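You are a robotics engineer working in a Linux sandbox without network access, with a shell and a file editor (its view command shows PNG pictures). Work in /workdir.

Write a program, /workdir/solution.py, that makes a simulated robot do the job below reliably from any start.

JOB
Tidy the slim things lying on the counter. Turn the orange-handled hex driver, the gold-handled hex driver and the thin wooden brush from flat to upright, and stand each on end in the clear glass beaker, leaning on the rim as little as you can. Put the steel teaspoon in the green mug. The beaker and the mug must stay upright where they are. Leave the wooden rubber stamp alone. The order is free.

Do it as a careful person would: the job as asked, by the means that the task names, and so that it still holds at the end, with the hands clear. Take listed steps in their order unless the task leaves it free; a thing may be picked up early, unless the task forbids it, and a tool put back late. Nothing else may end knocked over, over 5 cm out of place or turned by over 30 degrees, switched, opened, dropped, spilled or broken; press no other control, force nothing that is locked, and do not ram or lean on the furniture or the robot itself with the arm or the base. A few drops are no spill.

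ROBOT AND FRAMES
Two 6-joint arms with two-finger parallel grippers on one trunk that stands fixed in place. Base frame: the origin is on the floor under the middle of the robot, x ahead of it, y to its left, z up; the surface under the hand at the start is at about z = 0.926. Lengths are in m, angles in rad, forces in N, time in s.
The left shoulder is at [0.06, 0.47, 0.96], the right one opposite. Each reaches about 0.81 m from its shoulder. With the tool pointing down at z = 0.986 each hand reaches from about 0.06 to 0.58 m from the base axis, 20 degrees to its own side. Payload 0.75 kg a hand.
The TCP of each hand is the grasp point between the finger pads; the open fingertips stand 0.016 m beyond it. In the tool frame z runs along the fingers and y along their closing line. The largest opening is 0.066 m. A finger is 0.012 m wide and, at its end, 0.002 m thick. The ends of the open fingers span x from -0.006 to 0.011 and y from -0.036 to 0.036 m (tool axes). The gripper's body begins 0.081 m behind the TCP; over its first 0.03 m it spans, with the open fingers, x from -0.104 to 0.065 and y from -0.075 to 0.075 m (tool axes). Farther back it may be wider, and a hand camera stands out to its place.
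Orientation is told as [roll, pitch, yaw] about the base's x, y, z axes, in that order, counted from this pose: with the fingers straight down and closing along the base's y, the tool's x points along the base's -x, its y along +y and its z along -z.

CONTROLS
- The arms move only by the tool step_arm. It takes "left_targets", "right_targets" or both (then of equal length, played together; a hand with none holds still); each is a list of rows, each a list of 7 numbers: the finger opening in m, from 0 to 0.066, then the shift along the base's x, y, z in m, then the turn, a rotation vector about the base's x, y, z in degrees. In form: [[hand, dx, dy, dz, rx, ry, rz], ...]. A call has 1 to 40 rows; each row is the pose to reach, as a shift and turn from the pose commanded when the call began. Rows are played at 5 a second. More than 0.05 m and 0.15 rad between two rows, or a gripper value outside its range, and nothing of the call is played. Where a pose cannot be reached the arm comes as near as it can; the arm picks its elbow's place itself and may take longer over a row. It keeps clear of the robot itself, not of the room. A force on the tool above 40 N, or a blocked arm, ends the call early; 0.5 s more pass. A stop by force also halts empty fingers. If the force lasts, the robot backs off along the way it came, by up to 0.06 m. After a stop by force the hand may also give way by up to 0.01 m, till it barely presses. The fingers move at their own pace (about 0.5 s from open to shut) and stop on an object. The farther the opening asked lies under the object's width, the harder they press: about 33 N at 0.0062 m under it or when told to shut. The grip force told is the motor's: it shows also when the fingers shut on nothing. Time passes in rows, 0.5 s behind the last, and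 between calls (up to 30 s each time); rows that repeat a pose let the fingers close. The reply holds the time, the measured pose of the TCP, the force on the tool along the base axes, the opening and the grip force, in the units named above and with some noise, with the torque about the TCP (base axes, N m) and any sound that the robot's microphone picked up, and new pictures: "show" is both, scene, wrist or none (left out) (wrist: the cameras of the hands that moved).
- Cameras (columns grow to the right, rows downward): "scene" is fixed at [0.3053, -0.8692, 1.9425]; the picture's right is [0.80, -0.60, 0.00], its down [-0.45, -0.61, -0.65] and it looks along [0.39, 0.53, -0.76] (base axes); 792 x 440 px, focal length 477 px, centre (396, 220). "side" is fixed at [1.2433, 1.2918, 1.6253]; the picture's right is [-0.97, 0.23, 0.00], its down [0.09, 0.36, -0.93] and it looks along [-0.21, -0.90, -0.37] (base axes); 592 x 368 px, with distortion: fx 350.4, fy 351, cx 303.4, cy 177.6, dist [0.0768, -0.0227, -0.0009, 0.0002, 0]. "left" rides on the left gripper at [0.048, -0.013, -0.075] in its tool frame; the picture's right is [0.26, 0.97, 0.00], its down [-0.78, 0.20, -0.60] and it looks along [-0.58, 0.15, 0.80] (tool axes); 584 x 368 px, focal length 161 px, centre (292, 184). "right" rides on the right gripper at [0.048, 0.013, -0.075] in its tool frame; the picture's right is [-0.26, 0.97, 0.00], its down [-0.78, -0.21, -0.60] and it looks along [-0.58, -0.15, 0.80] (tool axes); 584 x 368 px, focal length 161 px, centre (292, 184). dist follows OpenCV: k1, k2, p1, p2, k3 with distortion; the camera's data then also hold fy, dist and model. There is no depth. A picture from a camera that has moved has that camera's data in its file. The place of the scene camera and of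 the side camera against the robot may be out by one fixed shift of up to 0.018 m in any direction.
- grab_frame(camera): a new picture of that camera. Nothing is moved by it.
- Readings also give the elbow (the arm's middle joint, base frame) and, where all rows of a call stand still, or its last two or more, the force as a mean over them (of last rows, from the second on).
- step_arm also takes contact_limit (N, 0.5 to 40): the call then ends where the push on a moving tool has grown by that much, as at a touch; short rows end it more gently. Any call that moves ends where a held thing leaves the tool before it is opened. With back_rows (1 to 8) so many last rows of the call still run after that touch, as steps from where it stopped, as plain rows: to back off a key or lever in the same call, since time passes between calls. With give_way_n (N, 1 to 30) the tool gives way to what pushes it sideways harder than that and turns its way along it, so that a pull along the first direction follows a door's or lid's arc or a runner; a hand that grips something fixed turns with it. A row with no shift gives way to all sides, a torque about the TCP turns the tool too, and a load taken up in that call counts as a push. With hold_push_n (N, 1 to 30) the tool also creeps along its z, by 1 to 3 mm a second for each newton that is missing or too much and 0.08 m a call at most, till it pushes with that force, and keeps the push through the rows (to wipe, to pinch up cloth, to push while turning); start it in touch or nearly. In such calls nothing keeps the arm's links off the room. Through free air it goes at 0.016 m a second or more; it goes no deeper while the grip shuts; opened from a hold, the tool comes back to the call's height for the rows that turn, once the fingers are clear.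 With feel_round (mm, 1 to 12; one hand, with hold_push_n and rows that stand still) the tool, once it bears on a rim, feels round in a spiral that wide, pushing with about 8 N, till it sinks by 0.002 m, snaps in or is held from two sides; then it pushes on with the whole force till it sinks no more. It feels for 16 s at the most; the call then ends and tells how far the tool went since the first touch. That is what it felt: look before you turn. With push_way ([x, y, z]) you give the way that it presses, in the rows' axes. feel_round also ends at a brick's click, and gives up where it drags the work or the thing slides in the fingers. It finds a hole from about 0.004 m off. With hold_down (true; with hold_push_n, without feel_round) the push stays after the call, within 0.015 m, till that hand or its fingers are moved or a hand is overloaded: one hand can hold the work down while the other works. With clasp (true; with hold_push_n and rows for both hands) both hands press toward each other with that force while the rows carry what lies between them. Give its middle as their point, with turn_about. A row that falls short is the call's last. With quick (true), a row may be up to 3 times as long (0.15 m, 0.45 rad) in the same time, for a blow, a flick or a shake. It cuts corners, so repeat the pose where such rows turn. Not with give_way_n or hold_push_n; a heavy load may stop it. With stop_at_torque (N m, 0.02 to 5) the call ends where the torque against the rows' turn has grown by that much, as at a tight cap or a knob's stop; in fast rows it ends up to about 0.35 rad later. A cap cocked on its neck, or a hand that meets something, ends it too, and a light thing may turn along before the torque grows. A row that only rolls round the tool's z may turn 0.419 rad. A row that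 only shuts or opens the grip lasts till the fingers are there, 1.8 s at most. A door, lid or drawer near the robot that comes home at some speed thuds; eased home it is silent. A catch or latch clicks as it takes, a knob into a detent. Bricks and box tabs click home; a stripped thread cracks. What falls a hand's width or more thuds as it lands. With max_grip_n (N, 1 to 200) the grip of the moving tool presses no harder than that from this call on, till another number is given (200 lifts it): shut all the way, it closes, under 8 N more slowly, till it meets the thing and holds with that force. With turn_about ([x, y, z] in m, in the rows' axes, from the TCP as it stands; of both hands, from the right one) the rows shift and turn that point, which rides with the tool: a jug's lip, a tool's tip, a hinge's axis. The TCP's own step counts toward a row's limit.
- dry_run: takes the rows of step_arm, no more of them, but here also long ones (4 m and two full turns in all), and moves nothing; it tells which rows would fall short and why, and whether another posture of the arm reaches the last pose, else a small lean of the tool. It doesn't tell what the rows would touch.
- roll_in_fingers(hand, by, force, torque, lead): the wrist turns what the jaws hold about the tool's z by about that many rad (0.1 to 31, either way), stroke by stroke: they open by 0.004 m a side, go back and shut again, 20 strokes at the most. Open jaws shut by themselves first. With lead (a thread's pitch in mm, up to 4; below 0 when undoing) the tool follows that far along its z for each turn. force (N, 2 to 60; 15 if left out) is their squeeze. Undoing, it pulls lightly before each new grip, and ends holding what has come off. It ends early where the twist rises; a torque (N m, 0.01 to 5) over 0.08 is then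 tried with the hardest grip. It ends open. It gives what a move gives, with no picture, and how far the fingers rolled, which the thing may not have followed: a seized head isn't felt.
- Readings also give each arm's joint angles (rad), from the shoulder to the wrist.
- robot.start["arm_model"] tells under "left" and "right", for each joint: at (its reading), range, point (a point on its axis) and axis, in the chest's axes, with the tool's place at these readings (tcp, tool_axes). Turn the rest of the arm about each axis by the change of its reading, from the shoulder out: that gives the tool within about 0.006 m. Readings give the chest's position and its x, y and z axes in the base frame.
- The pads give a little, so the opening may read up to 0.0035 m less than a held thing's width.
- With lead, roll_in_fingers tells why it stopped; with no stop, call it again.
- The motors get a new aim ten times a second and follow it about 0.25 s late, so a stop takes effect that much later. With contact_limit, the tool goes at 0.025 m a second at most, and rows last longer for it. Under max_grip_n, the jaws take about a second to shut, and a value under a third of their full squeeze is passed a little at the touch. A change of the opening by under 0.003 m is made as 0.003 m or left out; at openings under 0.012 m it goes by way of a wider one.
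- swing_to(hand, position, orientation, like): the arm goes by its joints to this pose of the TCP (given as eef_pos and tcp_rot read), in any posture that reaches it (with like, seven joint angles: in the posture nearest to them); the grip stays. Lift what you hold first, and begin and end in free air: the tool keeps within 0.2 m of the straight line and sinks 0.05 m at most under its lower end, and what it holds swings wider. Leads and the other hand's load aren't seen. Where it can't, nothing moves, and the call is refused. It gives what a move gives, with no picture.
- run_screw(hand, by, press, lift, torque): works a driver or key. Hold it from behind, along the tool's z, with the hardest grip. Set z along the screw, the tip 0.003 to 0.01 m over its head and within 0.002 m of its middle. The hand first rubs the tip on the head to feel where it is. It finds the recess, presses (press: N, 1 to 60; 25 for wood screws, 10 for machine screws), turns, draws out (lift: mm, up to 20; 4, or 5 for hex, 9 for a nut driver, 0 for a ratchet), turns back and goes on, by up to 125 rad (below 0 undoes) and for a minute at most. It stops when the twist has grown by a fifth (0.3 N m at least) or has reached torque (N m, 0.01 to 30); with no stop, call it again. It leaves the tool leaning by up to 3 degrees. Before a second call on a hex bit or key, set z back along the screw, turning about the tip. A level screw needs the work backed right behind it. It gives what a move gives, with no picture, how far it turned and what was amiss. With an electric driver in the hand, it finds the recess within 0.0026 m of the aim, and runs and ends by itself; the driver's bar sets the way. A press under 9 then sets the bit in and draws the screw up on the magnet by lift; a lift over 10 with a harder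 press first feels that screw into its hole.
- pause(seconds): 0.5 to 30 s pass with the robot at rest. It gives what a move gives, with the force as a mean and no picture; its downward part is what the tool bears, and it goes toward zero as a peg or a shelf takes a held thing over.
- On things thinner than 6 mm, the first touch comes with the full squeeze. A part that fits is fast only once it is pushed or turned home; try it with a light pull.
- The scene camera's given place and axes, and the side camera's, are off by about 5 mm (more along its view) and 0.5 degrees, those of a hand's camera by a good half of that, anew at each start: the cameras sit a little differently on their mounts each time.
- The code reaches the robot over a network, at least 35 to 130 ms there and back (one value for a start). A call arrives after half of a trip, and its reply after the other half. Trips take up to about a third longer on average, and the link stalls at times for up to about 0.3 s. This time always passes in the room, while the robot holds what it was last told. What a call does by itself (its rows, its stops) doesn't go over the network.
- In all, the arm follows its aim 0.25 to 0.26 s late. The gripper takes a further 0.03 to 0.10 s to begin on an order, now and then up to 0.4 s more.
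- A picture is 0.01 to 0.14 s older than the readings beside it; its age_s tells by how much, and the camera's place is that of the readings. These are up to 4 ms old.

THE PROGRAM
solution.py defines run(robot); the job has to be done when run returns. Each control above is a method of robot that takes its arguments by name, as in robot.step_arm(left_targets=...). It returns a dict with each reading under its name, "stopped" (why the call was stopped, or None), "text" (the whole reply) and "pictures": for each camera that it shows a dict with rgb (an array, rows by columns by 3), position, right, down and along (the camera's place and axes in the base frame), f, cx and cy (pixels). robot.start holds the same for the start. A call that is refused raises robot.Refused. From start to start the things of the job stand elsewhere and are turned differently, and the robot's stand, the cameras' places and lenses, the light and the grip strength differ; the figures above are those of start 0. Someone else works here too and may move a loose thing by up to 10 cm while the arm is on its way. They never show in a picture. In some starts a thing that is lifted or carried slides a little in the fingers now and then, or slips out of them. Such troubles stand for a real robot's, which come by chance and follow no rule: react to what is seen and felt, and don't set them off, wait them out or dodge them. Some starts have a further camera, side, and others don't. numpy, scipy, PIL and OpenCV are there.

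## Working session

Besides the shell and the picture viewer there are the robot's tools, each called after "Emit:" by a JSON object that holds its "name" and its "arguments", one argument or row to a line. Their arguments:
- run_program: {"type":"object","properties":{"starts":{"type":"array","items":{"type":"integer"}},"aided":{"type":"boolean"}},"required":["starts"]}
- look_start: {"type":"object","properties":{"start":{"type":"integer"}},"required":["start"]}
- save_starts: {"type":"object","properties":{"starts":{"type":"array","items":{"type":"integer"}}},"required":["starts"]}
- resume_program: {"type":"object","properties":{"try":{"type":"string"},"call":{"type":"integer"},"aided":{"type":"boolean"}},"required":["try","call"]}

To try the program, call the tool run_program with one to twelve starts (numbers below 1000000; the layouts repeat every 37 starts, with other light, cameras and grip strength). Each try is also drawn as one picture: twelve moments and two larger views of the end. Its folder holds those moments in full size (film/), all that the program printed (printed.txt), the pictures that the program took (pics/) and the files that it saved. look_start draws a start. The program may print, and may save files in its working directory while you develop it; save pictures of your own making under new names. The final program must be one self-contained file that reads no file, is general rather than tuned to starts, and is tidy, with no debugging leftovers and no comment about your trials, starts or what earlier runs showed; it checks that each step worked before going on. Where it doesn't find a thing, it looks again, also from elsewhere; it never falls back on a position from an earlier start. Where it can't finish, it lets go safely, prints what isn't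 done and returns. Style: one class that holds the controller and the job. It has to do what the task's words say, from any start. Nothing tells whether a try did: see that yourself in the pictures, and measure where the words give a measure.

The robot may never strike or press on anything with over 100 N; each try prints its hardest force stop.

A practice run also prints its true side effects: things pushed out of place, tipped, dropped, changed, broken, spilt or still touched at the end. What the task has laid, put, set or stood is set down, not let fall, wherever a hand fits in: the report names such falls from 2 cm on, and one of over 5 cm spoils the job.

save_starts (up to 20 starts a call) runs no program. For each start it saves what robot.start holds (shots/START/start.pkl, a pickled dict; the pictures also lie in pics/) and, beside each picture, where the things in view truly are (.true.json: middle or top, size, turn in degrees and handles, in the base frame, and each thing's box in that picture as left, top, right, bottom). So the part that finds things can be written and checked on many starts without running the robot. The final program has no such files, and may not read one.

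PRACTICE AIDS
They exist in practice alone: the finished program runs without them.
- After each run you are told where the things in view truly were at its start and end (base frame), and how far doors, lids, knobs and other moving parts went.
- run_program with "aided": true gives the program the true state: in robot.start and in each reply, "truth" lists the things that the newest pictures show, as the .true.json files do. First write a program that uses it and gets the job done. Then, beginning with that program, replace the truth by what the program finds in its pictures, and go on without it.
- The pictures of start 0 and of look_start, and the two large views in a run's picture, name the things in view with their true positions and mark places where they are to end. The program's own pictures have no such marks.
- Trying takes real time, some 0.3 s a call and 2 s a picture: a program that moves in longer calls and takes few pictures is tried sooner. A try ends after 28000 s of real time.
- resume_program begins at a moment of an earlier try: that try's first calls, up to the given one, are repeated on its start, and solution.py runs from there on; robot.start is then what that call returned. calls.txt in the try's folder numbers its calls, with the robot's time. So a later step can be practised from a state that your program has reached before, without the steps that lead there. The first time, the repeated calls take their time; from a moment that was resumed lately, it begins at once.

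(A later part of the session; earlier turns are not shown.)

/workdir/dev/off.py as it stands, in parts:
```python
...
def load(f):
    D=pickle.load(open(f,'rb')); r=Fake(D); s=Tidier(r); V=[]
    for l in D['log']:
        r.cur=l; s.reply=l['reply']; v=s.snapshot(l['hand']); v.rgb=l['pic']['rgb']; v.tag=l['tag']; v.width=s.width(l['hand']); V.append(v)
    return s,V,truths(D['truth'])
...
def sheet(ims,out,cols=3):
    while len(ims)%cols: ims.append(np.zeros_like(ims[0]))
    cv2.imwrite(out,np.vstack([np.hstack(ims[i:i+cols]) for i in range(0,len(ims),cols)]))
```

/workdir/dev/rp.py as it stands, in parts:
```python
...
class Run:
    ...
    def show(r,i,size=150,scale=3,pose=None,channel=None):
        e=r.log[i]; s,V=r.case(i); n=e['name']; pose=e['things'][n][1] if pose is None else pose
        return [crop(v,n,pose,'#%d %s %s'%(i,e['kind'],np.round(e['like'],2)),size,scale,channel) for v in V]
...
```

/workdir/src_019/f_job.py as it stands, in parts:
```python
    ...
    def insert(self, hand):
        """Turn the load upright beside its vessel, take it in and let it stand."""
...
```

View /workdir/runs/030_start137/film.png

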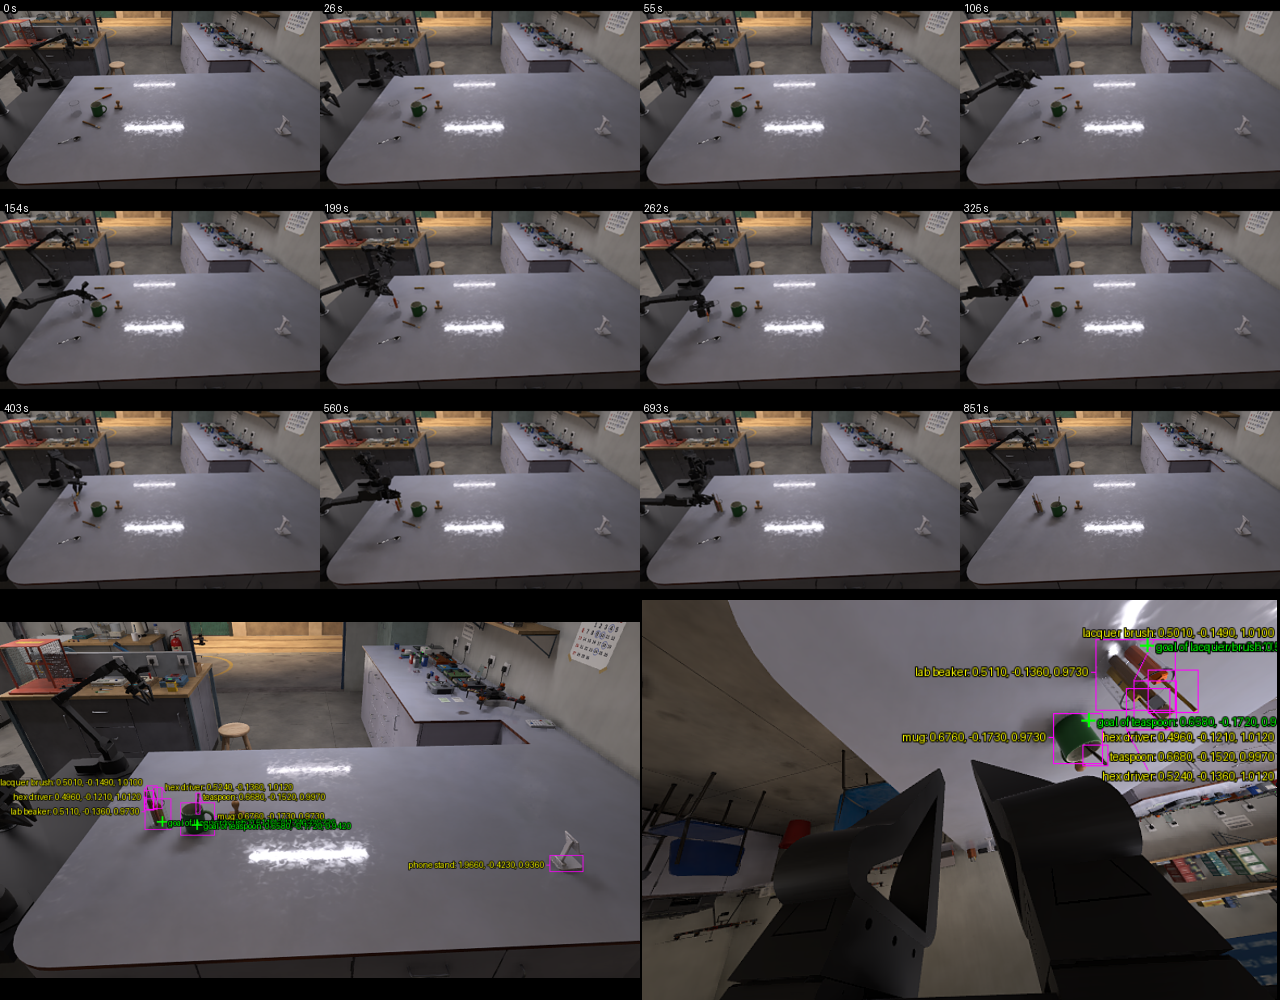

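```bash
cd /workdir && python - <<'EOF'
import pickle,numpy as np
P=pickle.load(open('/workdir/runs/030_start137/log.pkl','rb'))
for i,(name,k,r,e) in enumerate(P['calls']):
    if r and r.get('truth') and i in (264,):
        for t in r['truth']: print(t)
EOF
cat dev/t22.py; cat dev/rp.py; cat src/b_vision.py | sed -n 1,430p
```

```text
{'name': 'hex driver', 'centre': [0.488, -0.13, 1.012], 'size': [0.019, 0.165, 0.016], 'yaw': -23.0, 'tilt': 90, 'foot_top_z': [0.93, 1.095]}
{'name': 'lab beaker', 'centre': [0.49, -0.146, 0.973], 'size': [0.075, 0.071, 0.095], 'yaw': 89.0, 'tilt': 0, 'foot_top_z': [0.926, 1.021]}
{'name': 'phone stand', 'centre': [1.966, -0.423, 0.936], 'size': [0.066, 0.085, 0.021], 'yaw': -87.0, 'tilt': 0, 'foot_top_z': [0.926, 0.947]}
{'name': 'hex driver', 'centre': [0.504, -0.153, 1.023], 'size': [0.019, 0.165, 0.016], 'yaw': -3.0, 'tilt': 91, 'foot_top_z': [0.94, 1.106]}
{'name': 'lacquer brush', 'centre': [0.635, -0.291, 0.931], 'size': [0.159, 0.014, 0.011], 'yaw': -28.0, 'tilt': 0, 'foot_top_z': [0.926, 0.937], 'handles': [[0.614, -0.28, 0.931]]}
{'name': 'teaspoon', 'centre': [0.536, -0.436, 0.933], 'size': [0.14, 0.029, 0.014], 'yaw': 18.0, 'tilt': 0, 'foot_top_z': [0.926, 0.94], 'handles': [[0.517, -0.442, 0.933]]}
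{'name': 'mug', 'centre': [0.676, -0.173, 0.973], 'size': [0.116, 0.078, 0.095], 'yaw': -2.0, 'tilt': 0, 'foot_top_z': [0.926, 1.021], 'handles': [[0.729, -0.175, 0.981]]}
{'name': 'rubber stamp', 'centre': [0.804, -0.1, 0.965], 'size': [0.062, 0.032, 0.078], 'yaw': 180.0, 'tilt': 0, 'foot_top_z': [0.926, 1.004], 'handles': [[0.804, -0.1, 0.987]]}
from rp import *
ims=[]; size=int(sys.argv[1])
for x in sys.argv[2:]:
    if '_' in x: r=Run(x); continue
    ims+=r.show(int(x),size,max(1,400//size))[:1]
sheet(ims,'/workdir/dev/a.png',4)
from off import *
np.set_printoptions(suppress=True,linewidth=200,legacy='1.25')
class Run:
    def __init__(r,name):
        r.dir=glob.glob(f'/workdir/runs/{name}*')[0]; D=pickle.load(open(r.dir+'/log.pkl','rb')); r.log,r.calls,r.start=D['log'],D['calls'],D['start']; r.s=Tidier(r)
    def grab_frame(r,camera): return r.cur
    def restore(r,i):
        e=r.log[i]; s=r.s; s.reply=e['reply']; s.surveyed=True
        for n,(st,p) in e['things'].items(): s.things[n].state=st; s.things[n].pose=None if p is None else p.copy()
        s.footprints=[p for t in s.things.values() if t.pose is not None for p in placed(t.pose,np.outer([0,t.shape.length],X))[:,:2]]
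        for h,a in e['arms'].items():
            A=s.arms[h]; A.error=a['error']; A.shift=a['shift']; L=a['load']; A.load=L and Record(thing=s.things[L['name']],**{k:v for k,v in L.items() if k!='name'})
        return s
    def view(r,i,cal=None):
        s=r.restore(i); e=r.log[i]; r.cur=r.calls[e['call']][2]
        if cal is not None:
            for h,a in r.log[cal]['arms'].items(): s.arms[h].error=a['error']; s.arms[h].shift=a['shift']
        v=s.snapshot(e['hand']); v.truth=r.cur.get('truth'); v.index=i; return v
    def case(r,i):
        "views of entry i and the state before it"
        V=[r.view(j,i) for j in r.log[i]['views']]; return r.restore(i-1),V
    def show(r,i,size=150,scale=3,pose=None,channel=None):
        e=r.log[i]; s,V=r.case(i); n=e['name']; pose=e['things'][n][1] if pose is None else pose
        return [crop(v,n,pose,'#%d %s %s'%(i,e['kind'],np.round(e['like'],2)),size,scale,channel) for v in V]
def crop(v,n,pose,txt='',size=150,scale=3,channel=None):
    sh=SHAPES[n]; c=project(v.camera,placed(pose,(sh.length/2*X+(0 if sh.length else 0.05*Z))[None]))[0][0]
    w=Record(**vars(v))
    if channel is not None: w.rgb=np.repeat((np.nan_to_num(v.maps[channel],nan=0.3).clip(0,1)*255)[...,None],3,2).astype(np.uint8)
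    else: w.rgb=np.where(np.isnan(v.maps[0])[...,None],v.rgb//2+[0,0,40],v.rgb).astype(np.uint8)
    im=draw(w,[(n,pose,'')],[trace(v,sh,pose,2.5)] if len(sh.bars) else [],scale)
    x,y=int(np.clip(c[0]-size/2,0,584-size))*scale,int(np.clip(c[1]-size/2,0,368-size))*scale
    im=im[y:y+size*scale,x:x+size*scale].copy(); cv2.putText(im,txt,(3,12),0,0.45,(0,255,255),1); return im
if __name__=='__main__':
    r=Run(sys.argv[1]); size=int(sys.argv[2]); ims=[im for i in sys.argv[3:] for im in r.show(int(i),size,max(1,450//size))]
    sheet(ims,'/workdir/dev/a.png',min(4,len(ims)))
# The things

# A thing is 'lying', 'held', 'standing' on its foot or, like the spoon, just 'inside' its vessel.
# It is 'lost' while it has to be looked for, and 'missing' if that was in vain.
# A slim thing's origin is its foot, the end it will stand on, and its x runs along it.
# Its shape tells what it looks like and how it is handled:
#   bars     stripes of one colour: point, direction, half sizes, colour, contrast
#   ends     where a stripe stops: point, way out, radius, offset aside, colour, contrast
#   spots    points that have a colour, or with a negative weight lack it: point, colour, weight
#   seed     a colour to look for, and a point that has it
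#   loyalty  how much better it has to show elsewhere to be taken as moved
#   bulk     what to keep clear of: point, radius, rise
#   cover    what hides other things: point, radius
#   holds    where it can be pinched: point, width, cost
#   hoops    the heights at which a vessel's wall has to be in view to tell its place
#   sight    from how far a vessel's place can be told from one view
ORANGE, GOLD, WOOD, GREEN, WARM, DARK, STEEL, SHINY = range(8)


def bars(first, last, count, radius, colour, contrast, direction=X):
    return [[*(along * direction), *direction, radius, radius, radius, colour, contrast]
            for along in np.linspace(first, last, count)]


def beads(first, last, radius):
    count = int((last - first) / 0.011)
    return [[along, 0, 0, radius, radius]
            for along in np.linspace(first + radius, last - radius, count)]


def new_shape(**parts):
    """A shape with these parts, and the usual ones for the rest."""
    tables = {'bars': 11, 'ends': 10, 'spots': 5, 'bulk': 5, 'holds': 5}
    parts.update({name: np.reshape(parts.get(name, []), (-1, width))
                  for name, width in tables.items()})
    parts['cover'] = np.reshape(parts.get('cover', parts['bulk'][:, :4]), (-1, 4))
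    usual = {'length': 0.0, 'height': 0.0, 'round': False, 'vessel': None, 'loyalty': 1.4}
    return Record(**{**usual, **parts})


def driver_shape(colour):
    """A hex driver: a handle of this colour at the foot, and a thin brass shaft."""
    return new_shape(
        length=0.165, height=0.008, vessel='beaker', loyalty=1.1, seed=(colour, 0.041 * X),
        bars=bars(0.009, 0.077, 7, 0.0088, colour, 0.7) + bars(0.099, 0.156, 5, 0.0017, WARM, 0.25),
        ends=[[along, 0, 0, *out, 0.0055, aside, colour, 0.7]
              for along, out in ((0.0005, -X), (0.087, X)) for aside in (-0.004, 0.004)
              ] + [[0.1627, 0, 0, *X, 0.001, 0, WARM, 0.2]],
        spots=[[-0.014, 0, 0, colour, -1.0]],
        bulk=beads(0, 0.088, 0.0095) + beads(0.087, 0.165, 0.003),
        holds=[[0.122, 0, 0, 0.0034, 0], [0.134, 0, 0, 0.0034, 1], [0.11, 0, 0, 0.0034, 1],
               [0.15, 0, 0, 0.0034, 3], [0.06, 0, 0, 0.018, 0], [0.02, 0, 0, 0.017, 1]])


def spoon_point(along):
    """A point of the spoon's middle line, which arches between the bowl and the handle's end."""
    return [along, 0, np.interp(along, [0.03, 0.055, 0.08, 0.1, 0.12],
                                [0, 0.0035, 0.0015, -0.0026, -0.0045])]


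WORK_AREA = np.column_stack(combinations(np.linspace(0.35, 0.78, 6), np.linspace(-0.75, 0.55, 14),
                                         [COUNTER]))
RIM_RADIUS, RIM_HEIGHT, BORE_RADIUS = 0.0345, 0.094, 0.032
MUG_HANDLE = np.array([[55, 0, 80], [68, 0, 73], [72, 0, 58], [64, 0, 40], [52, 0, 28]]) / 1000
RODS = ('orange driver', 'gold driver', 'brush')
ORDER = (*RODS, 'spoon')
RING = level(np.linspace(0, 2 * np.pi, 20, endpoint=False))
SLEEVE = np.array([[along, *(0.009 * out[:2])] for along in (0.02, 0.06) for out in RING[::5]])
SHAPES = {
    'orange driver': driver_shape(ORANGE),
    'gold driver': driver_shape(GOLD),
    'brush': new_shape(
        length=0.159, height=0.0055, vessel='beaker', loyalty=1.1, seed=(WOOD, 0.055 * X),
        bars=bars(0.007, 0.103, 8, 0.0055, WOOD, 0.6) + bars(0.142, 0.152, 2, 0.006, WARM, 0.12),
        ends=[[0, 0, 0, *-X, 0.005, 0, WOOD, 0.6], [0.114, 0, 0, *X, 0, 0, WOOD, 0.6]],
        spots=[[-0.011, 0, 0, WOOD, -1.0], [0.125, 0, 0, WOOD, -2.0]],
        bulk=beads(0, 0.159, 0.007),
        holds=[[0.123, 0, 0, 0.014, 0], [0.108, 0, 0, 0.013, 1], [0.07, 0, 0, 0.012, 0],
               [0.04, 0, 0, 0.011, 1], [0.015, 0, 0, 0.011, 3]]),
    'spoon': new_shape(
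        length=0.14, height=0.007, vessel='mug', seed=(STEEL, 0.022 * X),
        bars=[[*spoon_point(along), *X, 0, *section, 0.45]
              for stations, *section in (((0.012, 0.018, 0.024, 0.03), 0.0135, 0.004, STEEL),
                                         ((0.055, 0.07, 0.085), 0.0025, 0.0015, SHINY),
                                         ((0.1, 0.111, 0.122, 0.132), 0.004, 0.0015, SHINY))
              for along in stations],
        ends=[[0, 0, 0, *-X, 0, 0, STEEL, 0.45], [*spoon_point(0.14), *X, 0, 0, SHINY, 0.45]],
        spots=[[-0.01, 0, 0, STEEL, -1.0], [*spoon_point(0.149), STEEL, -1.0]],
        bulk=beads(0, 0.055, 0.015) + beads(0.05, 0.14, 0.006),
        holds=[[*spoon_point(0.098), 0.007, 0], [*spoon_point(0.108), 0.008, 1.5],
               [*spoon_point(0.07), 0.005, 0]]),
    'beaker': new_shape(
        round=True, floor=0.004, hoops=[RIM_HEIGHT], sight=0.52,
        seed=(None, RIM_RADIUS * X + RIM_HEIGHT * Z),
        bars=[[*(RIM_RADIUS * out + RIM_HEIGHT * Z), *np.cross(Z, out), *[0.0008] * 3, DARK, 0.15]
              for out in RING],
        bulk=[[0, 0, 0, 0.038, 0.095]], cover=[]),
    'mug': new_shape(
        round=True, floor=0.01, hoops=[RIM_HEIGHT, 0.02], sight=0.7, seed=(GREEN, 0.02 * Z),
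        bars=bars(0.01, 0.035, 4, 0.039, GREEN, 0.7, Z),
        ends=[[0, 0, z, *out, radius * np.cos(angle), radius * np.sin(angle), GREEN, 0.7]
              for z, out, radius in ((0.004, -Z, 0.038), (0.095, Z, -0.039))
              for angle in np.linspace(-1, 1, 5)],
        bulk=[[0, 0, 0, 0.04, 0.095], [0.048, 0, 0, 0.01, 0.088], [0.066, 0, 0, 0.012, 0.085]],
        cover=[[0, 0, 0.018, 0.043], [0, 0, 0.048, 0.043], [0, 0, 0.078, 0.043],
               [0.058, 0, 0.068, 0.021], [0.055, 0, 0.04, 0.021]]),
    'stamp': new_shape(
        seed=(WOOD, 0.01 * Z),
        spots=([[0, 0, z, WOOD, 1.0] for z in (0.025, 0.04, 0.055, 0.068)]
               + [[x, y, 0.012, WOOD, 0.6] for x in (-0.022, 0.022) for y in (-0.008, 0.008)]
               + [[*(0.05 * out + 0.01 * Z), WOOD, -0.3] for out in RING[::4]]),
        bulk=[[0, 0, 0, 0.038, 0.03], [0, 0, 0, 0.02, 0.08]],
        cover=[[0, 0, 0.012, 0.036], [0, 0, 0.055, 0.025]]),
}


def resting(shape, place):
    """The pose of a thing that rests on the counter at x, y and a heading."""
    height = np.full(place.shape[:-1] + (1,), COUNTER + shape.height)
    return frame(np.concatenate([place[..., :2], height], axis=-1), turn(Z, place[..., 2]))


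def at_rest(shape):
    return 'lying' if shape.length else 'standing'


def middle(thing):
    return placed(thing.pose, thing.shape.length / 2 * X[None])[0]


def whereabouts(thing):
    return CENTRE if thing.pose is None else middle(thing)


def tips(thing):
    return placed(thing.pose, np.outer([0, thing.shape.length], X))


def displacement(thing, former):
    """How far a thing's ends are, at most, from where a former pose had them."""
    ends = np.outer([0, thing.shape.length], X)
    return np.linalg.norm(placed(thing.pose, ends) - placed(former, ends), axis=1).max()


def lean(thing):
    """A slim thing's angle from upright."""
    return np.arccos(np.clip(thing.pose[2, 0], -1, 1))


# Finding shapes in pictures

def project(camera, points):
    """Pixels and depths of points; a batch of cameras broadcasts against them."""
    local = apply(transposed(camera.axes), points - camera.eye)
    depth = local[..., 2]
    return camera.centre + camera.focal * local[..., :2] / np.maximum(depth, 1e-3)[..., None], depth


def back_project(camera, pixels, height):
    """Where the rays through these pixels come down to a height; NaN where they do not."""
    rays = np.c_[(pixels - camera.centre) / camera.focal, np.ones(len(pixels))] @ camera.axes.T
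    drop = np.where(rays[:, 2] < -0.05, rays[:, 2], np.nan)
    return camera.eye + rays * ((height - camera.eye[2]) / drop)[:, None]


def look_up(image, pixels, depth, outside):
    """The image's values at the nearest pixels."""
    column, row = np.moveaxis(np.rint(np.clip(pixels, -9, 9999)).astype(int), -1, 0)
    inside = ((column >= 0) & (column < image.shape[1]) & (row >= 0) & (row < image.shape[0])
              & (depth > 0.02))
    return np.where(inside, image[row * inside, column * inside], outside)


def finger_shape(camera, opening):
    """The edges of the open fingertips in the tool frame, as the hand's own camera sees them."""
    stations = [(a, b, share) for a, b in ((1, 0), (2, 3)) for share in (0.07, 0.15, 0.25, 0.35)]
    stations += [(1, 2, share) for share in (0.3, 0.5, 0.7)]
    ends = []
    for side in (1, -1):
        corners = (FINGER_OUTLINE + [0, opening / 2, 0]) * [1, side, 1]
        for a, b, share in stations:
            point = corners[a] + share * (corners[b] - corners[a])
            out = unit(np.cross(corners[b] - corners[a], point - camera.eye))
            out *= np.sign(out @ (point - corners.mean(axis=0)))
            ends.append([*point, *out, 0, 0, 0, 0.5])
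    return new_shape(ends=ends)


def colour_maps(rgb, counter, hidden):
    """How far each pixel has each colour, with the counter's pixels taken as grey."""
    image = cv2.GaussianBlur(rgb.astype(np.float32), (0, 0), 0.6)
    pixels = image[counter]
    brightness = pixels.sum(axis=1)
    low, high = np.percentile(brightness, [55, 88])
    grey = np.median(pixels[(brightness >= low) & (brightness <= high)], axis=0)
    red, green, blue = np.moveaxis(image / np.maximum(grey, 1), -1, 0)
    warm = (red - blue) / (red + blue + 0.1)
    hue = (red - green) / np.maximum(red - blue, 0.03) + 0.15 * warm
    clipped = ramp(image[..., 0], 235, 250)
    cool = np.maximum(red, blue)
    greenness = (green - cool) / (green + cool + 0.1)
    light = (red + green + blue) / 3
    coloured = np.maximum(ramp(warm, 0.15, 0.3), ramp(greenness, 0.08, 0.16))
    plain = ((light > 0.4) & (light < 1.4) & (coloured < 0.3) & ~hidden).astype(np.float32)
    around = ((cv2.blur(light * plain, (71, 71)) + 0.01) / (cv2.blur(plain, (71, 71)) + 0.01))
    steel = ramp(light / around, 0.9, 0.35) * (1 - coloured)
    shiny = np.maximum(steel, ramp(light / around, 1.1, 1.6) * (1 - coloured))
    return np.stack([
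        ramp(warm, 0.15, 0.7) * ramp(hue, 0.6, 0.68),
        ramp(warm * (1 + 0.6 * clipped), 0.1, 0.42) * ramp(hue, 0.5, 0.45)
        * np.maximum(ramp(hue, 0.18, 0.28), clipped),
        ramp(warm, 0.07, 0.34) * ramp(hue, 0.43, 0.49) * ramp(hue, 0.69, 0.61),
        ramp(greenness, 0.03, 0.2),
        np.clip(warm, 0, 0.6),
        -np.log(light + 0.1),
        *(cv2.morphologyEx(metal.astype(np.float32), cv2.MORPH_CLOSE, np.ones((3, 3)))
          for metal in (steel, shiny))]).astype(np.float16)


def sample(view, colour, points):
    """A view's colour maps at points in its camera's frame; NaN where it does not see."""
    depth = np.maximum(points[..., 2], 1e-3)
    height, width = view.maps.shape[1:]
    centre, focal = view.camera.centre, view.camera.focal
    column = np.clip(centre[0] + focal * points[..., 0] / depth, 0, width - 1.01)
    row = np.clip(centre[1] + focal * points[..., 1] / depth, 0, height - 1.01)
    left, top = column.astype(np.int32), row.astype(np.int32)
    right, below = column - left, row - top
    index = (colour.astype(np.int32) * height + top) * width + left
    upper, lower = (view.maps.take(start) * (1 - right) + view.maps.take(start + 1) * right
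                    for start in (index, index + width))
    return np.where(depth > 0.02, upper * (1 - below) + lower * below, np.nan)


def in_camera(view, poses):
    """Poses in a view's camera frame, and the camera's place in the frames of the poses."""
    relative = np.linalg.inv(frame(view.camera.eye, view.camera.axes)) @ poses
    eye = -apply(transposed(relative[..., :3, :3]), relative[..., :3, 3])
    return relative.astype(np.float32), eye[..., None, :].astype(np.float32)


def crossing(view, points, along, across):
    """The picture's normal to a line, and the step across the line that is one pixel along it."""
    depth = np.maximum(points[..., 2:], 0.02)
    along, across = (way[..., :2] - points[..., :2] * way[..., 2:] / depth
                     for way in (along, across))
    normal = unit(along[..., ::-1] * np.float32([-1, 1]))
    slant = np.maximum(np.abs(dot(normal, across)), 0.1)
    return normal, depth[..., 0] / (view.camera.focal * slant)


def end_edges(ends, eye):
    """Where the ends' outlines lie for an eye, the way along them and the way out across them."""
    sight, outward = unit(ends[:, :3] - eye), ends[:, 3:6]
    facing = dot(sight, outward)[..., None]
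    away = unit(sight - facing * outward)
    along = np.cross(outward, away)
    return (ends[:, :3] - ends[:, 6:7] * np.sign(facing) * away + ends[:, 7:8] * along,
            along, unit(outward - facing * sight))


def likeness(views, shape, poses):
    """How well a shape shows at these poses where it can be seen, and how much of it can."""
    bar, end, spot = (part.astype(np.float32) for part in (shape.bars, shape.ends, shape.spots))
    worth = np.r_[np.ones(len(bar)), np.full(len(end), 0.6), spot[:, 4]]
    total = seen = 0
    distances = [np.linalg.norm(poses[..., :3, 3] - view.camera.eye, axis=-1) for view in views]
    weights = (np.maximum(np.min(distances, axis=0), 0.3) / np.maximum(distances, 0.3)) ** 2
    for view, weight in zip(views, weights):
        relative, eye = in_camera(view, poses)
        across = unit(np.cross(bar[:, 3:6], bar[:, :3] - eye))
        half = np.linalg.norm(across * bar[:, 6:9], axis=-1)
        points, axes = placed(relative, bar[:, :3]), transposed(relative[..., :3, :3])
        across = across @ axes
        pixel = crossing(view, points, bar[:, 3:6] @ axes, across)[1]
        inner, outer = np.maximum(0.55 * half, 0.8 * pixel), 1.15 * half + 2.6 * pixel
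        left, right, *inside = (sample(view, bar[:, 9], points + offset[..., None] * across)
                                for offset in (-outer, outer, -inner, 0 * inner, inner))
        wide = ramp(half / pixel, 0.5, 2.5)
        filled = np.where(bar[:, 9] == GREEN, np.min(inside, axis=0), np.mean(inside, axis=0))
        stripe = (wide * filled + (1 - wide) * np.max(inside, axis=0)
                  - np.where(bar[:, 9] >= STEEL, np.maximum(left, right), np.fmax(left, right)))
        stripe = np.clip(stripe / (bar[:, 10] * np.clip(half / pixel, 0.6, 1)), 0, 1)
        edges, _, out = end_edges(end, eye)
        edges = edges @ axes + relative[..., None, :3, 3]
        out = out @ axes * (0.001 + 1.5 * edges[..., 2:] / view.camera.focal)
        step = sample(view, end[:, 8], edges - out) - sample(view, end[:, 8], edges + out)
        marked = sample(view, spot[:, 3], placed(relative, spot[:, :3]))
        shown = np.concatenate([stripe, np.clip(step / end[:, 9], 0, 1), marked], axis=-1)
        total += weight * (np.nan_to_num(shown) @ worth)
        seen += weight * (np.isfinite(shown) @ worth.clip(0))
    whole = worth.clip(0).sum()
    return total / (seen + 0.2 * (whole - seen).clip(0)), seen / whole


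def evidence(like, seen):
    """A likeness, counted the more, the more of the shape it rests on."""
    return like * np.sqrt(seen / (seen + 1.5))


def trace(view, shape, pose, reach):
    """Find a shape's bars and ends within some pixels of where a pose puts them.

    Each mark is a point of the shape, the pixel found, the picture's normal there and a doubt.
    """
    relative, eye = in_camera(view, pose)
    bar, end = shape.bars, shape.ends
    edges, edgeways, out = end_edges(end, eye)
    local = np.r_[bar[:, :3], edges]
    across = np.r_[unit(np.cross(bar[:, 3:6], bar[:, :3] - eye)), out]
    half = np.r_[np.linalg.norm(across[:len(bar)] * bar[:, 6:9], axis=-1), np.zeros(len(end))]
    colour, contrast = np.r_[bar[:, 9:], end[:, 8:]].T
    along = np.r_[bar[:, 3:6], edgeways] @ relative[:3, :3].T
    points, across = placed(relative, local), across @ relative[:3, :3].T
    normal, pixel = crossing(view, points, along, across)
    half = np.where(half > 0, np.maximum(half / pixel, 0.7), 0)
    blur = np.maximum(np.clip(0.3 * half, 0.9, 1.4), 0.18 * half)
    steps = np.linspace(-1, 1, 91) * (half + reach + 2.5 * blur)[:, None]
    profile = sample(view, colour[:, None],
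                     points[:, None] + (steps * pixel[:, None])[..., None] * across[:, None])
    shifts = np.linspace(-reach, reach, 61)
    slopes = []
    for side in (1, -1):
        lag = (steps[:, None] - shifts[:, None] - side * half[:, None, None]) / blur[:, None, None]
        kernel = -side * lag * np.exp(-lag ** 2 / 2)
        kernel -= kernel.mean(axis=-1, keepdims=True)
        kernel /= np.abs(kernel).sum(axis=-1, keepdims=True)
        hidden = apply(np.abs(kernel), np.isnan(profile)) > 0.05
        slopes.append(np.where(hidden, np.nan, 2 * apply(kernel, np.nan_to_num(profile))))
    both = np.sqrt(np.clip(slopes, 0, None).prod(axis=0))
    response = np.where(half[:, None] > 0, both, slopes[0])
    peak = np.argmax(np.nan_to_num(response), axis=1)
    rows = np.arange(len(peak))
    weaker = np.where(half > 0, np.minimum(*slopes)[rows, peak], response[rows, peak])
    padded = np.pad(response, [(0, 0), (1, 1)], constant_values=np.nan)
    good = (weaker > 0.25 * contrast) & np.isfinite(padded[rows, peak] + padded[rows, peak + 2])
    found = points + (shifts[peak] * pixel)[:, None] * across
    found = view.camera.centre + view.camera.focal * found[:, :2] / np.maximum(found[:, 2:], 0.02)
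    doubt = np.hypot(0.35, np.where(half > 0, 0.0003 / pixel + 0.03 * half, 0.0008 / pixel))
    return np.c_[local, found, normal, doubt][good]


def misfit(camera, points, marks):
    """How far points project from their marks, in units of the marks' doubt."""
    return dot(project(camera, points)[0] - marks[:, 3:5], marks[:, 5:7]) / marks[:, 7]


def trust(residual):
    """The weight of a mark in a fit, which falls off for outliers."""
    return 1 / (1 + (residual / 2) ** 2)


def fit(views, shape, pose, spread, pivot, reaches=(4, 2.5, 2)):
    """The pose near this one that best fits the marks traced in the views, and the marks."""
    change = np.zeros(6)
    for reach in reaches:
        marks = [trace(view, shape, nudged(pose, change * spread, pivot), reach) for view in views]
        for _ in range(4):
            trials = nudged(pose, (change + 1e-3 * np.eye(7, 6, -1)) * spread, pivot)
            residual = np.concatenate([misfit(view.camera, placed(trials, found[:, :3]), found)
                                       for view, found in zip(views, marks)], axis=1)
            slope = (residual[1:] - residual[0]) / 1e-3
            weighted = slope * trust(residual[0] * 2 / reach)
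            change -= np.linalg.solve(weighted @ slope.T + np.eye(6),
                                      weighted @ residual[0] + change)
    return nudged(pose, change * spread, pivot), marks


def climb(views, shape, poses, spread, pivot, random):
    """The best pose that a random search finds from these, its likeness and its share seen."""
    for scale in (1, 0.6, 0.35, 0.2, 0):
        like, seen = likeness(views, shape, poses)
        order = np.argsort(-evidence(like, seen))[:int(4 + 30 * scale)]
        if scale:
            changes = random.normal(0, scale, (len(order), 500 // len(order), 6)) * spread
            changes[:, 0] = 0
            poses = nudged(poses[order, None], changes, pivot).reshape(-1, 4, 4)
    return poses[order[0]], like[order[0]], seen[order[0]]


def identify(views, shape, expected, suggest, spread, pivot, loyalty, random):
    """Fit a shape from an expected pose, if any, or from the poses that suggest() gives.

    Those have to do better by the factor loyalty. Its likeness is 0 if it is not seen well enough.
    """
    def fitted(start, least_like=0.45, least_seen=0.3):
        pose = fit(views, shape, start, spread, pivot, (5, 3, 2))[0] if len(shape.bars) else start
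        like, seen = likeness(views, shape, pose)
        return pose, like * (like > least_like and seen > least_seen), evidence(like, seen)

    pose, like, support = (None, 0, 0) if expected is None else fitted(expected)
    if like * loyalty < 1 and len(others := suggest()):
        start = climb(views, shape, others, spread, pivot, random)[0]
        other = fitted(start) if expected is None else fitted(start, max(0.55, 1.1 * like), 0.5)
        if other[1] and other[2] > support * loyalty:
            return other[:2]
    return pose, like


def candidates(view, shape, centre, radius):
    """Poses on the counter that the coloured pixels of a view suggest within a circle."""
    colour, anchor = shape.seed
    if colour is None:
        dark = np.nan_to_num(view.maps[DARK], nan=2.0).astype(np.float32)
        strength = 4 * cv2.morphologyEx(dark, cv2.MORPH_TOPHAT, np.ones((7, 7), np.uint8))
        strength *= (view.maps[WARM] < 0.15) & (view.maps[GREEN] < 0.3)
    else:
        strength = np.nan_to_num(view.maps[colour])
    rows, columns = np.nonzero((strength > 0.5) & view.near_plain)
    points = back_project(view.camera, np.c_[columns, rows], COUNTER + shape.height + anchor[2])
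    rays = points - view.camera.eye
    points = points[(np.linalg.norm(points[:, :2] - centre[:2], axis=1) < radius + 0.06)
                    & ((BOUNDS[0] < points[:, :2]) & (points[:, :2] < BOUNDS[1])).all(axis=1)
                    & (np.linalg.norm(rays, axis=1) < 0.7) & (unit(rays)[:, 2] < -0.22)]
    for cell in 0.005 * 1.2 ** np.arange(30):
        cells = np.unique(np.floor(points[:, :2] / cell), axis=0, return_index=True)[1]
        if len(cells) <= 250:
            break
    angles = np.linspace(0, 2 * np.pi, 60 if anchor[0] else 16, endpoint=False)
    index, angle = combinations(cells, angles)
    origins = points[index] - anchor[0] * level(angle)
    return resting(shape, np.c_[origins[:, :2], angle * (not shape.round)])
```

```bash
cd /workdir/dev && python - <<'EOF'
import pickle,numpy as np
P=pickle.load(open('/workdir/runs/030_start137/log.pkl','rb'))
for i,(name,k,r,e) in enumerate(P['calls']):
    if r and r.get('truth') and (262<=i<=345 or 64<i<92):
        print(i,name,[(t['name'][:3],t['centre'],t['tilt']) for t in r['truth'] if t['name'][:3] in ('hex','lab')])
EOF
OMP_NUM_THREADS=1 python - <<'EOF'
import sys; sys.path.insert(0,'/workdir/dev')
from rp import *
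r=Run('030_start137'); ims=[im for i in (145,149,153,161) for im in r.show(i,130,3)]
sheet(ims,'/workdir/dev/a.png',4)
EOF
```

```text
65 step_arm [('hex', [0.499, -0.149, 1.115], 89), ('lab', [0.49, -0.146, 0.973], 0), ('hex', [0.617, 0.212, 0.934], 0)]
66 step_arm [('hex', [0.5, -0.15, 1.114], 89), ('lab', [0.49, -0.146, 0.973], 0), ('hex', [0.617, 0.212, 0.934], 0)]
67 grab_frame [('hex', [0.5, -0.15, 1.114], 89), ('lab', [0.49, -0.146, 0.973], 0), ('hex', [0.617, 0.212, 0.934], 0)]
68 grab_frame [('hex', [0.5, -0.15, 1.115], 89), ('lab', [0.49, -0.146, 0.973], 0), ('hex', [0.617, 0.212, 0.934], 0)]
69 step_arm [('hex', [0.501, -0.151, 1.079], 90), ('lab', [0.49, -0.146, 0.973], 0), ('hex', [0.617, 0.212, 0.934], 0)]
70 step_arm [('hex', [0.5, -0.151, 1.079], 89), ('lab', [0.49, -0.146, 0.973], 0), ('hex', [0.617, 0.212, 0.934], 0)]
71 grab_frame [('hex', [0.5, -0.151, 1.079], 89), ('lab', [0.49, -0.146, 0.973], 0), ('hex', [0.617, 0.212, 0.934], 0)]
72 grab_frame [('hex', [0.5, -0.151, 1.079], 89), ('lab', [0.49, -0.146, 0.973], 0), ('hex', [0.617, 0.212, 0.934], 0)]
73 step_arm [('hex', [0.505, -0.151, 1.061], 89), ('lab', [0.49, -0.146, 0.973], 0), ('hex', [0.617, 0.212, 0.934], 0)]
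74 step_arm [('hex', [0.506, -0.154, 1.06], 89), ('lab', [0.49, -0.146, 0.973], 0), ('hex', [0.617, 0.212, 0.934], 0)]
75 grab_frame [('hex', [0.506, -0.154, 1.06], 89), ('lab', [0.49, -0.146, 0.973], 0), ('hex', [0.617, 0.212, 0.934], 0)]
76 grab_frame [('hex', [0.506, -0.154, 1.06], 89), ('lab', [0.49, -0.146, 0.973], 0), ('hex', [0.617, 0.212, 0.934], 0)]
77 step_arm [('hex', [0.505, -0.151, 1.057], 89), ('lab', [0.49, -0.146, 0.973], 0), ('hex', [0.617, 0.212, 0.934], 0)]
78 step_arm [('hex', [0.507, -0.151, 1.058], 89), ('lab', [0.49, -0.146, 0.973], 0), ('hex', [0.617, 0.212, 0.934], 0)]
79 grab_frame [('hex', [0.507, -0.151, 1.058], 89), ('lab', [0.49, -0.146, 0.973], 0), ('hex', [0.617, 0.212, 0.934], 0)]
80 grab_frame [('hex', [0.506, -0.151, 1.058], 89), ('lab', [0.49, -0.146, 0.973], 0), ('hex', [0.617, 0.212, 0.934], 0)]
81 step_arm [('hex', [0.504, -0.149, 1.057], 88), ('lab', [0.49, -0.146, 0.973], 0), ('hex', [0.617, 0.212, 0.934], 0)]
82 step_arm [('hex', [0.505, -0.149, 1.056], 88), ('lab', [0.49, -0.146, 0.973], 0), ('hex', [0.617, 0.212, 0.934], 0)]
83 grab_frame [('hex', [0.505, -0.149, 1.056], 88), ('lab', [0.49, -0.146, 0.973], 0), ('hex', [0.617, 0.212, 0.934], 0)]
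84 grab_frame [('hex', [0.505, -0.149, 1.056], 88), ('lab', [0.49, -0.146, 0.973], 0), ('hex', [0.617, 0.212, 0.934], 0)]
85 step_arm [('hex', [0.502, -0.146, 1.055], 87), ('lab', [0.49, -0.146, 0.973], 0), ('hex', [0.617, 0.212, 0.934], 0)]
86 step_arm [('hex', [0.503, -0.147, 1.055], 88), ('lab', [0.49, -0.146, 0.973], 0), ('hex', [0.617, 0.212, 0.934], 0)]
87 grab_frame [('hex', [0.503, -0.147, 1.055], 88), ('lab', [0.49, -0.146, 0.973], 0), ('hex', [0.617, 0.212, 0.934], 0)]
88 grab_frame [('hex', [0.503, -0.147, 1.055], 88), ('lab', [0.49, -0.146, 0.973], 0), ('hex', [0.617, 0.212, 0.934], 0)]
89 step_arm [('hex', [0.499, -0.15, 1.116], 89), ('lab', [0.49, -0.146, 0.973], 0), ('hex', [0.617, 0.212, 0.934], 0)]
90 step_arm [('hex', [0.499, -0.15, 1.116], 90), ('lab', [0.49, -0.146, 0.973], 0), ('hex', [0.617, 0.212, 0.934], 0)]
91 step_arm [('hex', [0.448, -0.259, 0.967], 14), ('lab', [0.49, -0.146, 0.973], 0), ('hex', [0.617, 0.212, 0.934], 0)]
262 step_arm [('hex', [0.488, -0.13, 1.012], 90), ('lab', [0.49, -0.146, 0.973], 0), ('hex', [0.504, -0.153, 1.023], 91)]
263 grab_frame [('hex', [0.488, -0.13, 1.012], 90), ('lab', [0.49, -0.146, 0.973], 0), ('hex', [0.504, -0.153, 1.023], 91)]
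264 grab_frame [('hex', [0.488, -0.13, 1.012], 90), ('lab', [0.49, -0.146, 0.973], 0), ('hex', [0.504, -0.153, 1.023], 91)]
265 step_arm [('hex', [0.488, -0.13, 1.012], 90), ('lab', [0.49, -0.146, 0.973], 0), ('hex', [0.505, -0.154, 1.013], 91)]
266 grab_frame [('hex', [0.488, -0.13, 1.012], 90), ('lab', [0.49, -0.146, 0.973], 0), ('hex', [0.505, -0.154, 1.013], 91)]
267 grab_frame [('hex', [0.488, -0.13, 1.012], 90), ('lab', [0.49, -0.146, 0.973], 0), ('hex', [0.505, -0.154, 1.013], 91)]
268 step_arm [('hex', [0.49, -0.127, 1.012], 90), ('lab', [0.493, -0.142, 0.973], 0), ('hex', [0.505, -0.15, 1.021], 107)]
269 step_arm [('hex', [0.49, -0.125, 1.012], 90), ('lab', [0.494, -0.141, 0.973], 0), ('hex', [0.506, -0.15, 1.024], 109)]
270 grab_frame [('hex', [0.49, -0.125, 1.012], 90), ('lab', [0.494, -0.141, 0.973], 0), ('hex', [0.506, -0.15, 1.024], 109)]
271 grab_frame [('hex', [0.49, -0.125, 1.012], 90), ('lab', [0.494, -0.141, 0.973], 0), ('hex', [0.506, -0.15, 1.024], 109)]
272 step_arm [('hex', [0.491, -0.124, 1.012], 90), ('lab', [0.496, -0.14, 0.973], 0), ('hex', [0.51, -0.15, 1.02], 107)]
273 step_arm [('hex', [0.491, -0.124, 1.012], 90), ('lab', [0.496, -0.14, 0.973], 0), ('hex', [0.507, -0.148, 1.02], 107)]
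274 grab_frame [('hex', [0.491, -0.124, 1.012], 90), ('lab', [0.496, -0.14, 0.973], 0), ('hex', [0.507, -0.148, 1.02], 107)]
275 grab_frame [('hex', [0.491, -0.124, 1.012], 90), ('lab', [0.496, -0.14, 0.973], 0), ('hex', [0.507, -0.148, 1.021], 107)]
276 step_arm [('hex', [0.491, -0.124, 1.012], 90), ('lab', [0.496, -0.14, 0.973], 0), ('hex', [0.51, -0.149, 1.011], 108)]
277 grab_frame [('hex', [0.491, -0.124, 1.012], 90), ('lab', [0.496, -0.14, 0.973], 0), ('hex', [0.51, -0.149, 1.011], 108)]
278 grab_frame [('hex', [0.491, -0.124, 1.012], 90), ('lab', [0.496, -0.14, 0.973], 0), ('hex', [0.51, -0.149, 1.011], 108)]
279 step_arm [('hex', [0.491, -0.124, 1.012], 90), ('lab', [0.496, -0.14, 0.973], 0), ('hex', [0.51, -0.149, 1.011], 108)]
280 step_arm [('hex', [0.491, -0.124, 1.012], 90), ('lab', [0.496, -0.14, 0.973], 0), ('hex', [0.506, -0.156, 1.009], 113)]
281 step_arm [('hex', [0.49, -0.123, 1.012], 90), ('lab', [0.496, -0.14, 0.973], 0), ('hex', [0.506, -0.156, 1.008], 116)]
282 grab_frame [('hex', [0.49, -0.123, 1.012], 90), ('lab', [0.496, -0.14, 0.973], 0), ('hex', [0.506, -0.156, 1.008], 116)]
283 grab_frame [('hex', [0.49, -0.123, 1.012], 90), ('lab', [0.496, -0.14, 0.973], 0), ('hex', [0.506, -0.156, 1.008], 116)]
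284 step_arm [('hex', [0.49, -0.123, 1.012], 90), ('lab', [0.496, -0.14, 0.973], 0), ('hex', [0.506, -0.156, 1.008], 116)]
285 grab_frame [('hex', [0.49, -0.123, 1.012], 90), ('lab', [0.496, -0.14, 0.973], 0), ('hex', [0.506, -0.156, 1.008], 116)]
286 grab_frame [('hex', [0.49, -0.123, 1.012], 90), ('lab', [0.496, -0.14, 0.973], 0), ('hex', [0.506, -0.156, 1.008], 116)]
287 grab_frame [('hex', [0.49, -0.123, 1.012], 90), ('lab', [0.496, -0.14, 0.973], 0), ('hex', [0.506, -0.156, 1.008], 116)]
288 step_arm [('hex', [0.49, -0.123, 1.012], 90), ('lab', [0.496, -0.14, 0.973], 0), ('hex', [0.506, -0.156, 1.008], 116)]
289 swing_to [('hex', [0.49, -0.123, 1.012], 90), ('lab', [0.496, -0.14, 0.973], 0), ('hex', [0.506, -0.156, 1.008], 116)]
290 step_arm [('hex', [0.49, -0.123, 1.012], 90), ('lab', [0.496, -0.14, 0.973], 0), ('hex', [0.506, -0.156, 1.008], 116)]
291 step_arm [('hex', [0.49, -0.123, 1.012], 90), ('lab', [0.496, -0.14, 0.973], 0), ('hex', [0.506, -0.156, 1.008], 116)]
292 step_arm [('hex', [0.49, -0.123, 1.012], 90), ('lab', [0.496, -0.14, 0.973], 0), ('hex', [0.506, -0.156, 1.008], 116)]
293 step_arm [('hex', [0.49, -0.123, 1.012], 90), ('lab', [0.496, -0.14, 0.973], 0), ('hex', [0.506, -0.156, 1.008], 116)]
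294 grab_frame [('hex', [0.49, -0.123, 1.012], 90), ('lab', [0.496, -0.14, 0.973], 0), ('hex', [0.506, -0.156, 1.008], 116)]
295 grab_frame [('hex', [0.49, -0.123, 1.012], 90), ('lab', [0.496, -0.14, 0.973], 0), ('hex', [0.506, -0.156, 1.008], 116)]
296 step_arm [('hex', [0.49, -0.123, 1.012], 90), ('lab', [0.496, -0.14, 0.973], 0), ('hex', [0.506, -0.156, 1.008], 116)]
297 step_arm [('hex', [0.49, -0.123, 1.012], 90), ('lab', [0.496, -0.14, 0.973], 0), ('hex', [0.506, -0.156, 1.008], 116)]
298 grab_frame [('hex', [0.49, -0.123, 1.012], 90), ('lab', [0.496, -0.14, 0.973], 0), ('hex', [0.506, -0.156, 1.008], 116)]
299 grab_frame [('hex', [0.49, -0.123, 1.012], 90), ('lab', [0.496, -0.14, 0.973], 0), ('hex', [0.506, -0.156, 1.008], 116)]
300 step_arm [('hex', [0.49, -0.123, 1.012], 90), ('lab', [0.496, -0.14, 0.973], 0), ('hex', [0.506, -0.156, 1.008], 116)]
301 step_arm [('hex', [0.49, -0.123, 1.012], 90), ('lab', [0.496, -0.14, 0.973], 0), ('hex', [0.506, -0.156, 1.008], 116)]
302 step_arm [('hex', [0.496, -0.121, 1.012], 90), ('lab', [0.511, -0.136, 0.973], 0), ('hex', [0.508, -0.156, 1.008], 115)]
303 step_arm [('hex', [0.496, -0.121, 1.012], 90), ('lab', [0.511, -0.136, 0.973], 0), ('hex', [0.507, -0.158, 1.13], 115)]
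304 step_arm [('hex', [0.496, -0.121, 1.012], 90), ('lab', [0.511, -0.136, 0.973], 0), ('hex', [0.509, -0.222, 1.116], 89)]
305 swing_to [('hex', [0.496, -0.121, 1.012], 90), ('lab', [0.511, -0.136, 0.973], 0), ('hex', [0.509, -0.223, 1.116], 89)]
306 swing_to [('hex', [0.496, -0.121, 1.012], 90), ('lab', [0.511, -0.136, 0.973], 0), ('hex', [0.509, -0.223, 1.116], 89)]
307 swing_to [('hex', [0.496, -0.121, 1.012], 90), ('lab', [0.511, -0.136, 0.973], 0), ('hex', [0.51, -0.223, 1.116], 89)]
308 swing_to [('hex', [0.496, -0.121, 1.012], 90), ('lab', [0.511, -0.136, 0.973], 0), ('hex', [0.51, -0.223, 1.116], 89)]
309 swing_to [('hex', [0.496, -0.121, 1.012], 90), ('lab', [0.511, -0.136, 0.973], 0), ('hex', [0.51, -0.223, 1.116], 89)]
310 swing_to [('hex', [0.496, -0.121, 1.012], 90), ('lab', [0.511, -0.136, 0.973], 0), ('hex', [0.51, -0.223, 1.116], 89)]
311 swing_to [('hex', [0.496, -0.121, 1.012], 90), ('lab', [0.511, -0.136, 0.973], 0), ('hex', [0.51, -0.223, 1.116], 89)]
312 swing_to [('hex', [0.496, -0.121, 1.012], 90), ('lab', [0.511, -0.136, 0.973], 0), ('hex', [0.51, -0.223, 1.116], 89)]
313 step_arm [('hex', [0.496, -0.121, 1.012], 90), ('lab', [0.511, -0.136, 0.973], 0), ('hex', [0.51, -0.223, 1.115], 89)]
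314 grab_frame [('hex', [0.496, -0.121, 1.012], 90), ('lab', [0.511, -0.136, 0.973], 0), ('hex', [0.51, -0.223, 1.115], 89)]
315 grab_frame [('hex', [0.496, -0.121, 1.012], 90), ('lab', [0.511, -0.136, 0.973], 0), ('hex', [0.51, -0.223, 1.115], 89)]
316 step_arm [('hex', [0.496, -0.121, 1.012], 90), ('lab', [0.511, -0.136, 0.973], 0), ('hex', [0.526, -0.145, 1.113], 90)]
317 step_arm [('hex', [0.496, -0.121, 1.012], 90), ('lab', [0.511, -0.136, 0.973], 0), ('hex', [0.525, -0.145, 1.117], 90)]
318 grab_frame [('hex', [0.496, -0.121, 1.012], 90), ('lab', [0.511, -0.136, 0.973], 0), ('hex', [0.525, -0.145, 1.117], 90)]
319 grab_frame [('hex', [0.496, -0.121, 1.012], 90), ('lab', [0.511, -0.136, 0.973], 0), ('hex', [0.525, -0.145, 1.117], 90)]
320 step_arm [('hex', [0.496, -0.121, 1.012], 90), ('lab', [0.511, -0.136, 0.973], 0), ('hex', [0.529, -0.146, 1.077], 90)]
321 step_arm [('hex', [0.496, -0.121, 1.012], 90), ('lab', [0.511, -0.136, 0.973], 0), ('hex', [0.526, -0.144, 1.076], 90)]
322 grab_frame [('hex', [0.496, -0.121, 1.012], 90), ('lab', [0.511, -0.136, 0.973], 0), ('hex', [0.526, -0.144, 1.076], 90)]
323 grab_frame [('hex', [0.496, -0.121, 1.012], 90), ('lab', [0.511, -0.136, 0.973], 0), ('hex', [0.526, -0.144, 1.076], 90)]
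324 step_arm [('hex', [0.496, -0.121, 1.012], 90), ('lab', [0.511, -0.136, 0.973], 0), ('hex', [0.53, -0.143, 1.058], 91)]
325 step_arm [('hex', [0.496, -0.121, 1.012], 90), ('lab', [0.511, -0.136, 0.973], 0), ('hex', [0.53, -0.143, 1.059], 91)]
326 grab_frame [('hex', [0.496, -0.121, 1.012], 90), ('lab', [0.511, -0.136, 0.973], 0), ('hex', [0.53, -0.143, 1.059], 91)]
327 grab_frame [('hex', [0.496, -0.121, 1.012], 90), ('lab', [0.511, -0.136, 0.973], 0), ('hex', [0.53, -0.143, 1.059], 91)]
328 step_arm [('hex', [0.496, -0.121, 1.012], 90), ('lab', [0.511, -0.136, 0.973], 0), ('hex', [0.527, -0.141, 1.059], 91)]
329 step_arm [('hex', [0.496, -0.121, 1.012], 90), ('lab', [0.511, -0.136, 0.973], 0), ('hex', [0.525, -0.14, 1.061], 92)]
330 grab_frame [('hex', [0.496, -0.121, 1.012], 90), ('lab', [0.511, -0.136, 0.973], 0), ('hex', [0.525, -0.14, 1.061], 92)]
331 grab_frame [('hex', [0.496, -0.121, 1.012], 90), ('lab', [0.511, -0.136, 0.973], 0), ('hex', [0.525, -0.14, 1.061], 92)]
332 step_arm [('hex', [0.496, -0.121, 1.012], 90), ('lab', [0.511, -0.136, 0.973], 0), ('hex', [0.526, -0.139, 1.019], 91)]
333 step_arm [('hex', [0.496, -0.121, 1.012], 90), ('lab', [0.511, -0.136, 0.973], 0), ('hex', [0.526, -0.139, 1.019], 91)]
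334 grab_frame [('hex', [0.496, -0.121, 1.012], 90), ('lab', [0.511, -0.136, 0.973], 0), ('hex', [0.526, -0.139, 1.019], 91)]
335 grab_frame [('hex', [0.496, -0.121, 1.012], 90), ('lab', [0.511, -0.136, 0.973], 0), ('hex', [0.526, -0.139, 1.019], 91)]
336 step_arm [('hex', [0.496, -0.121, 1.012], 90), ('lab', [0.511, -0.136, 0.973], 0), ('hex', [0.528, -0.139, 1.013], 91)]
337 grab_frame [('hex', [0.496, -0.121, 1.012], 90), ('lab', [0.511, -0.136, 0.973], 0), ('hex', [0.528, -0.139, 1.013], 91)]
338 grab_frame [('hex', [0.496, -0.121, 1.012], 90), ('lab', [0.511, -0.136, 0.973], 0), ('hex', [0.528, -0.139, 1.013], 91)]
339 step_arm [('hex', [0.496, -0.121, 1.012], 90), ('lab', [0.511, -0.136, 0.973], 0), ('hex', [0.528, -0.139, 1.013], 91)]
340 step_arm [('hex', [0.496, -0.121, 1.012], 90), ('lab', [0.511, -0.136, 0.973], 0), ('hex', [0.524, -0.136, 1.012], 90)]
341 step_arm [('hex', [0.496, -0.121, 1.012], 90), ('lab', [0.511, -0.136, 0.973], 0), ('hex', [0.524, -0.136, 1.012], 90)]
342 grab_frame [('hex', [0.496, -0.121, 1.012], 90), ('lab', [0.511, -0.136, 0.973], 0), ('hex', [0.524, -0.136, 1.012], 90)]
343 swing_to [('hex', [0.496, -0.121, 1.012], 90), ('lab', [0.511, -0.136, 0.973], 0), ('hex', [0.524, -0.136, 1.012], 90)]
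344 swing_to [('hex', [0.496, -0.121, 1.012], 90), ('lab', [0.511, -0.136, 0.973], 0), ('hex', [0.524, -0.136, 1.012], 90)]
345 swing_to [('hex', [0.496, -0.121, 1.012], 90), ('lab', [0.511, -0.136, 0.973], 0), ('hex', [0.524, -0.136, 1.012], 90)]
```

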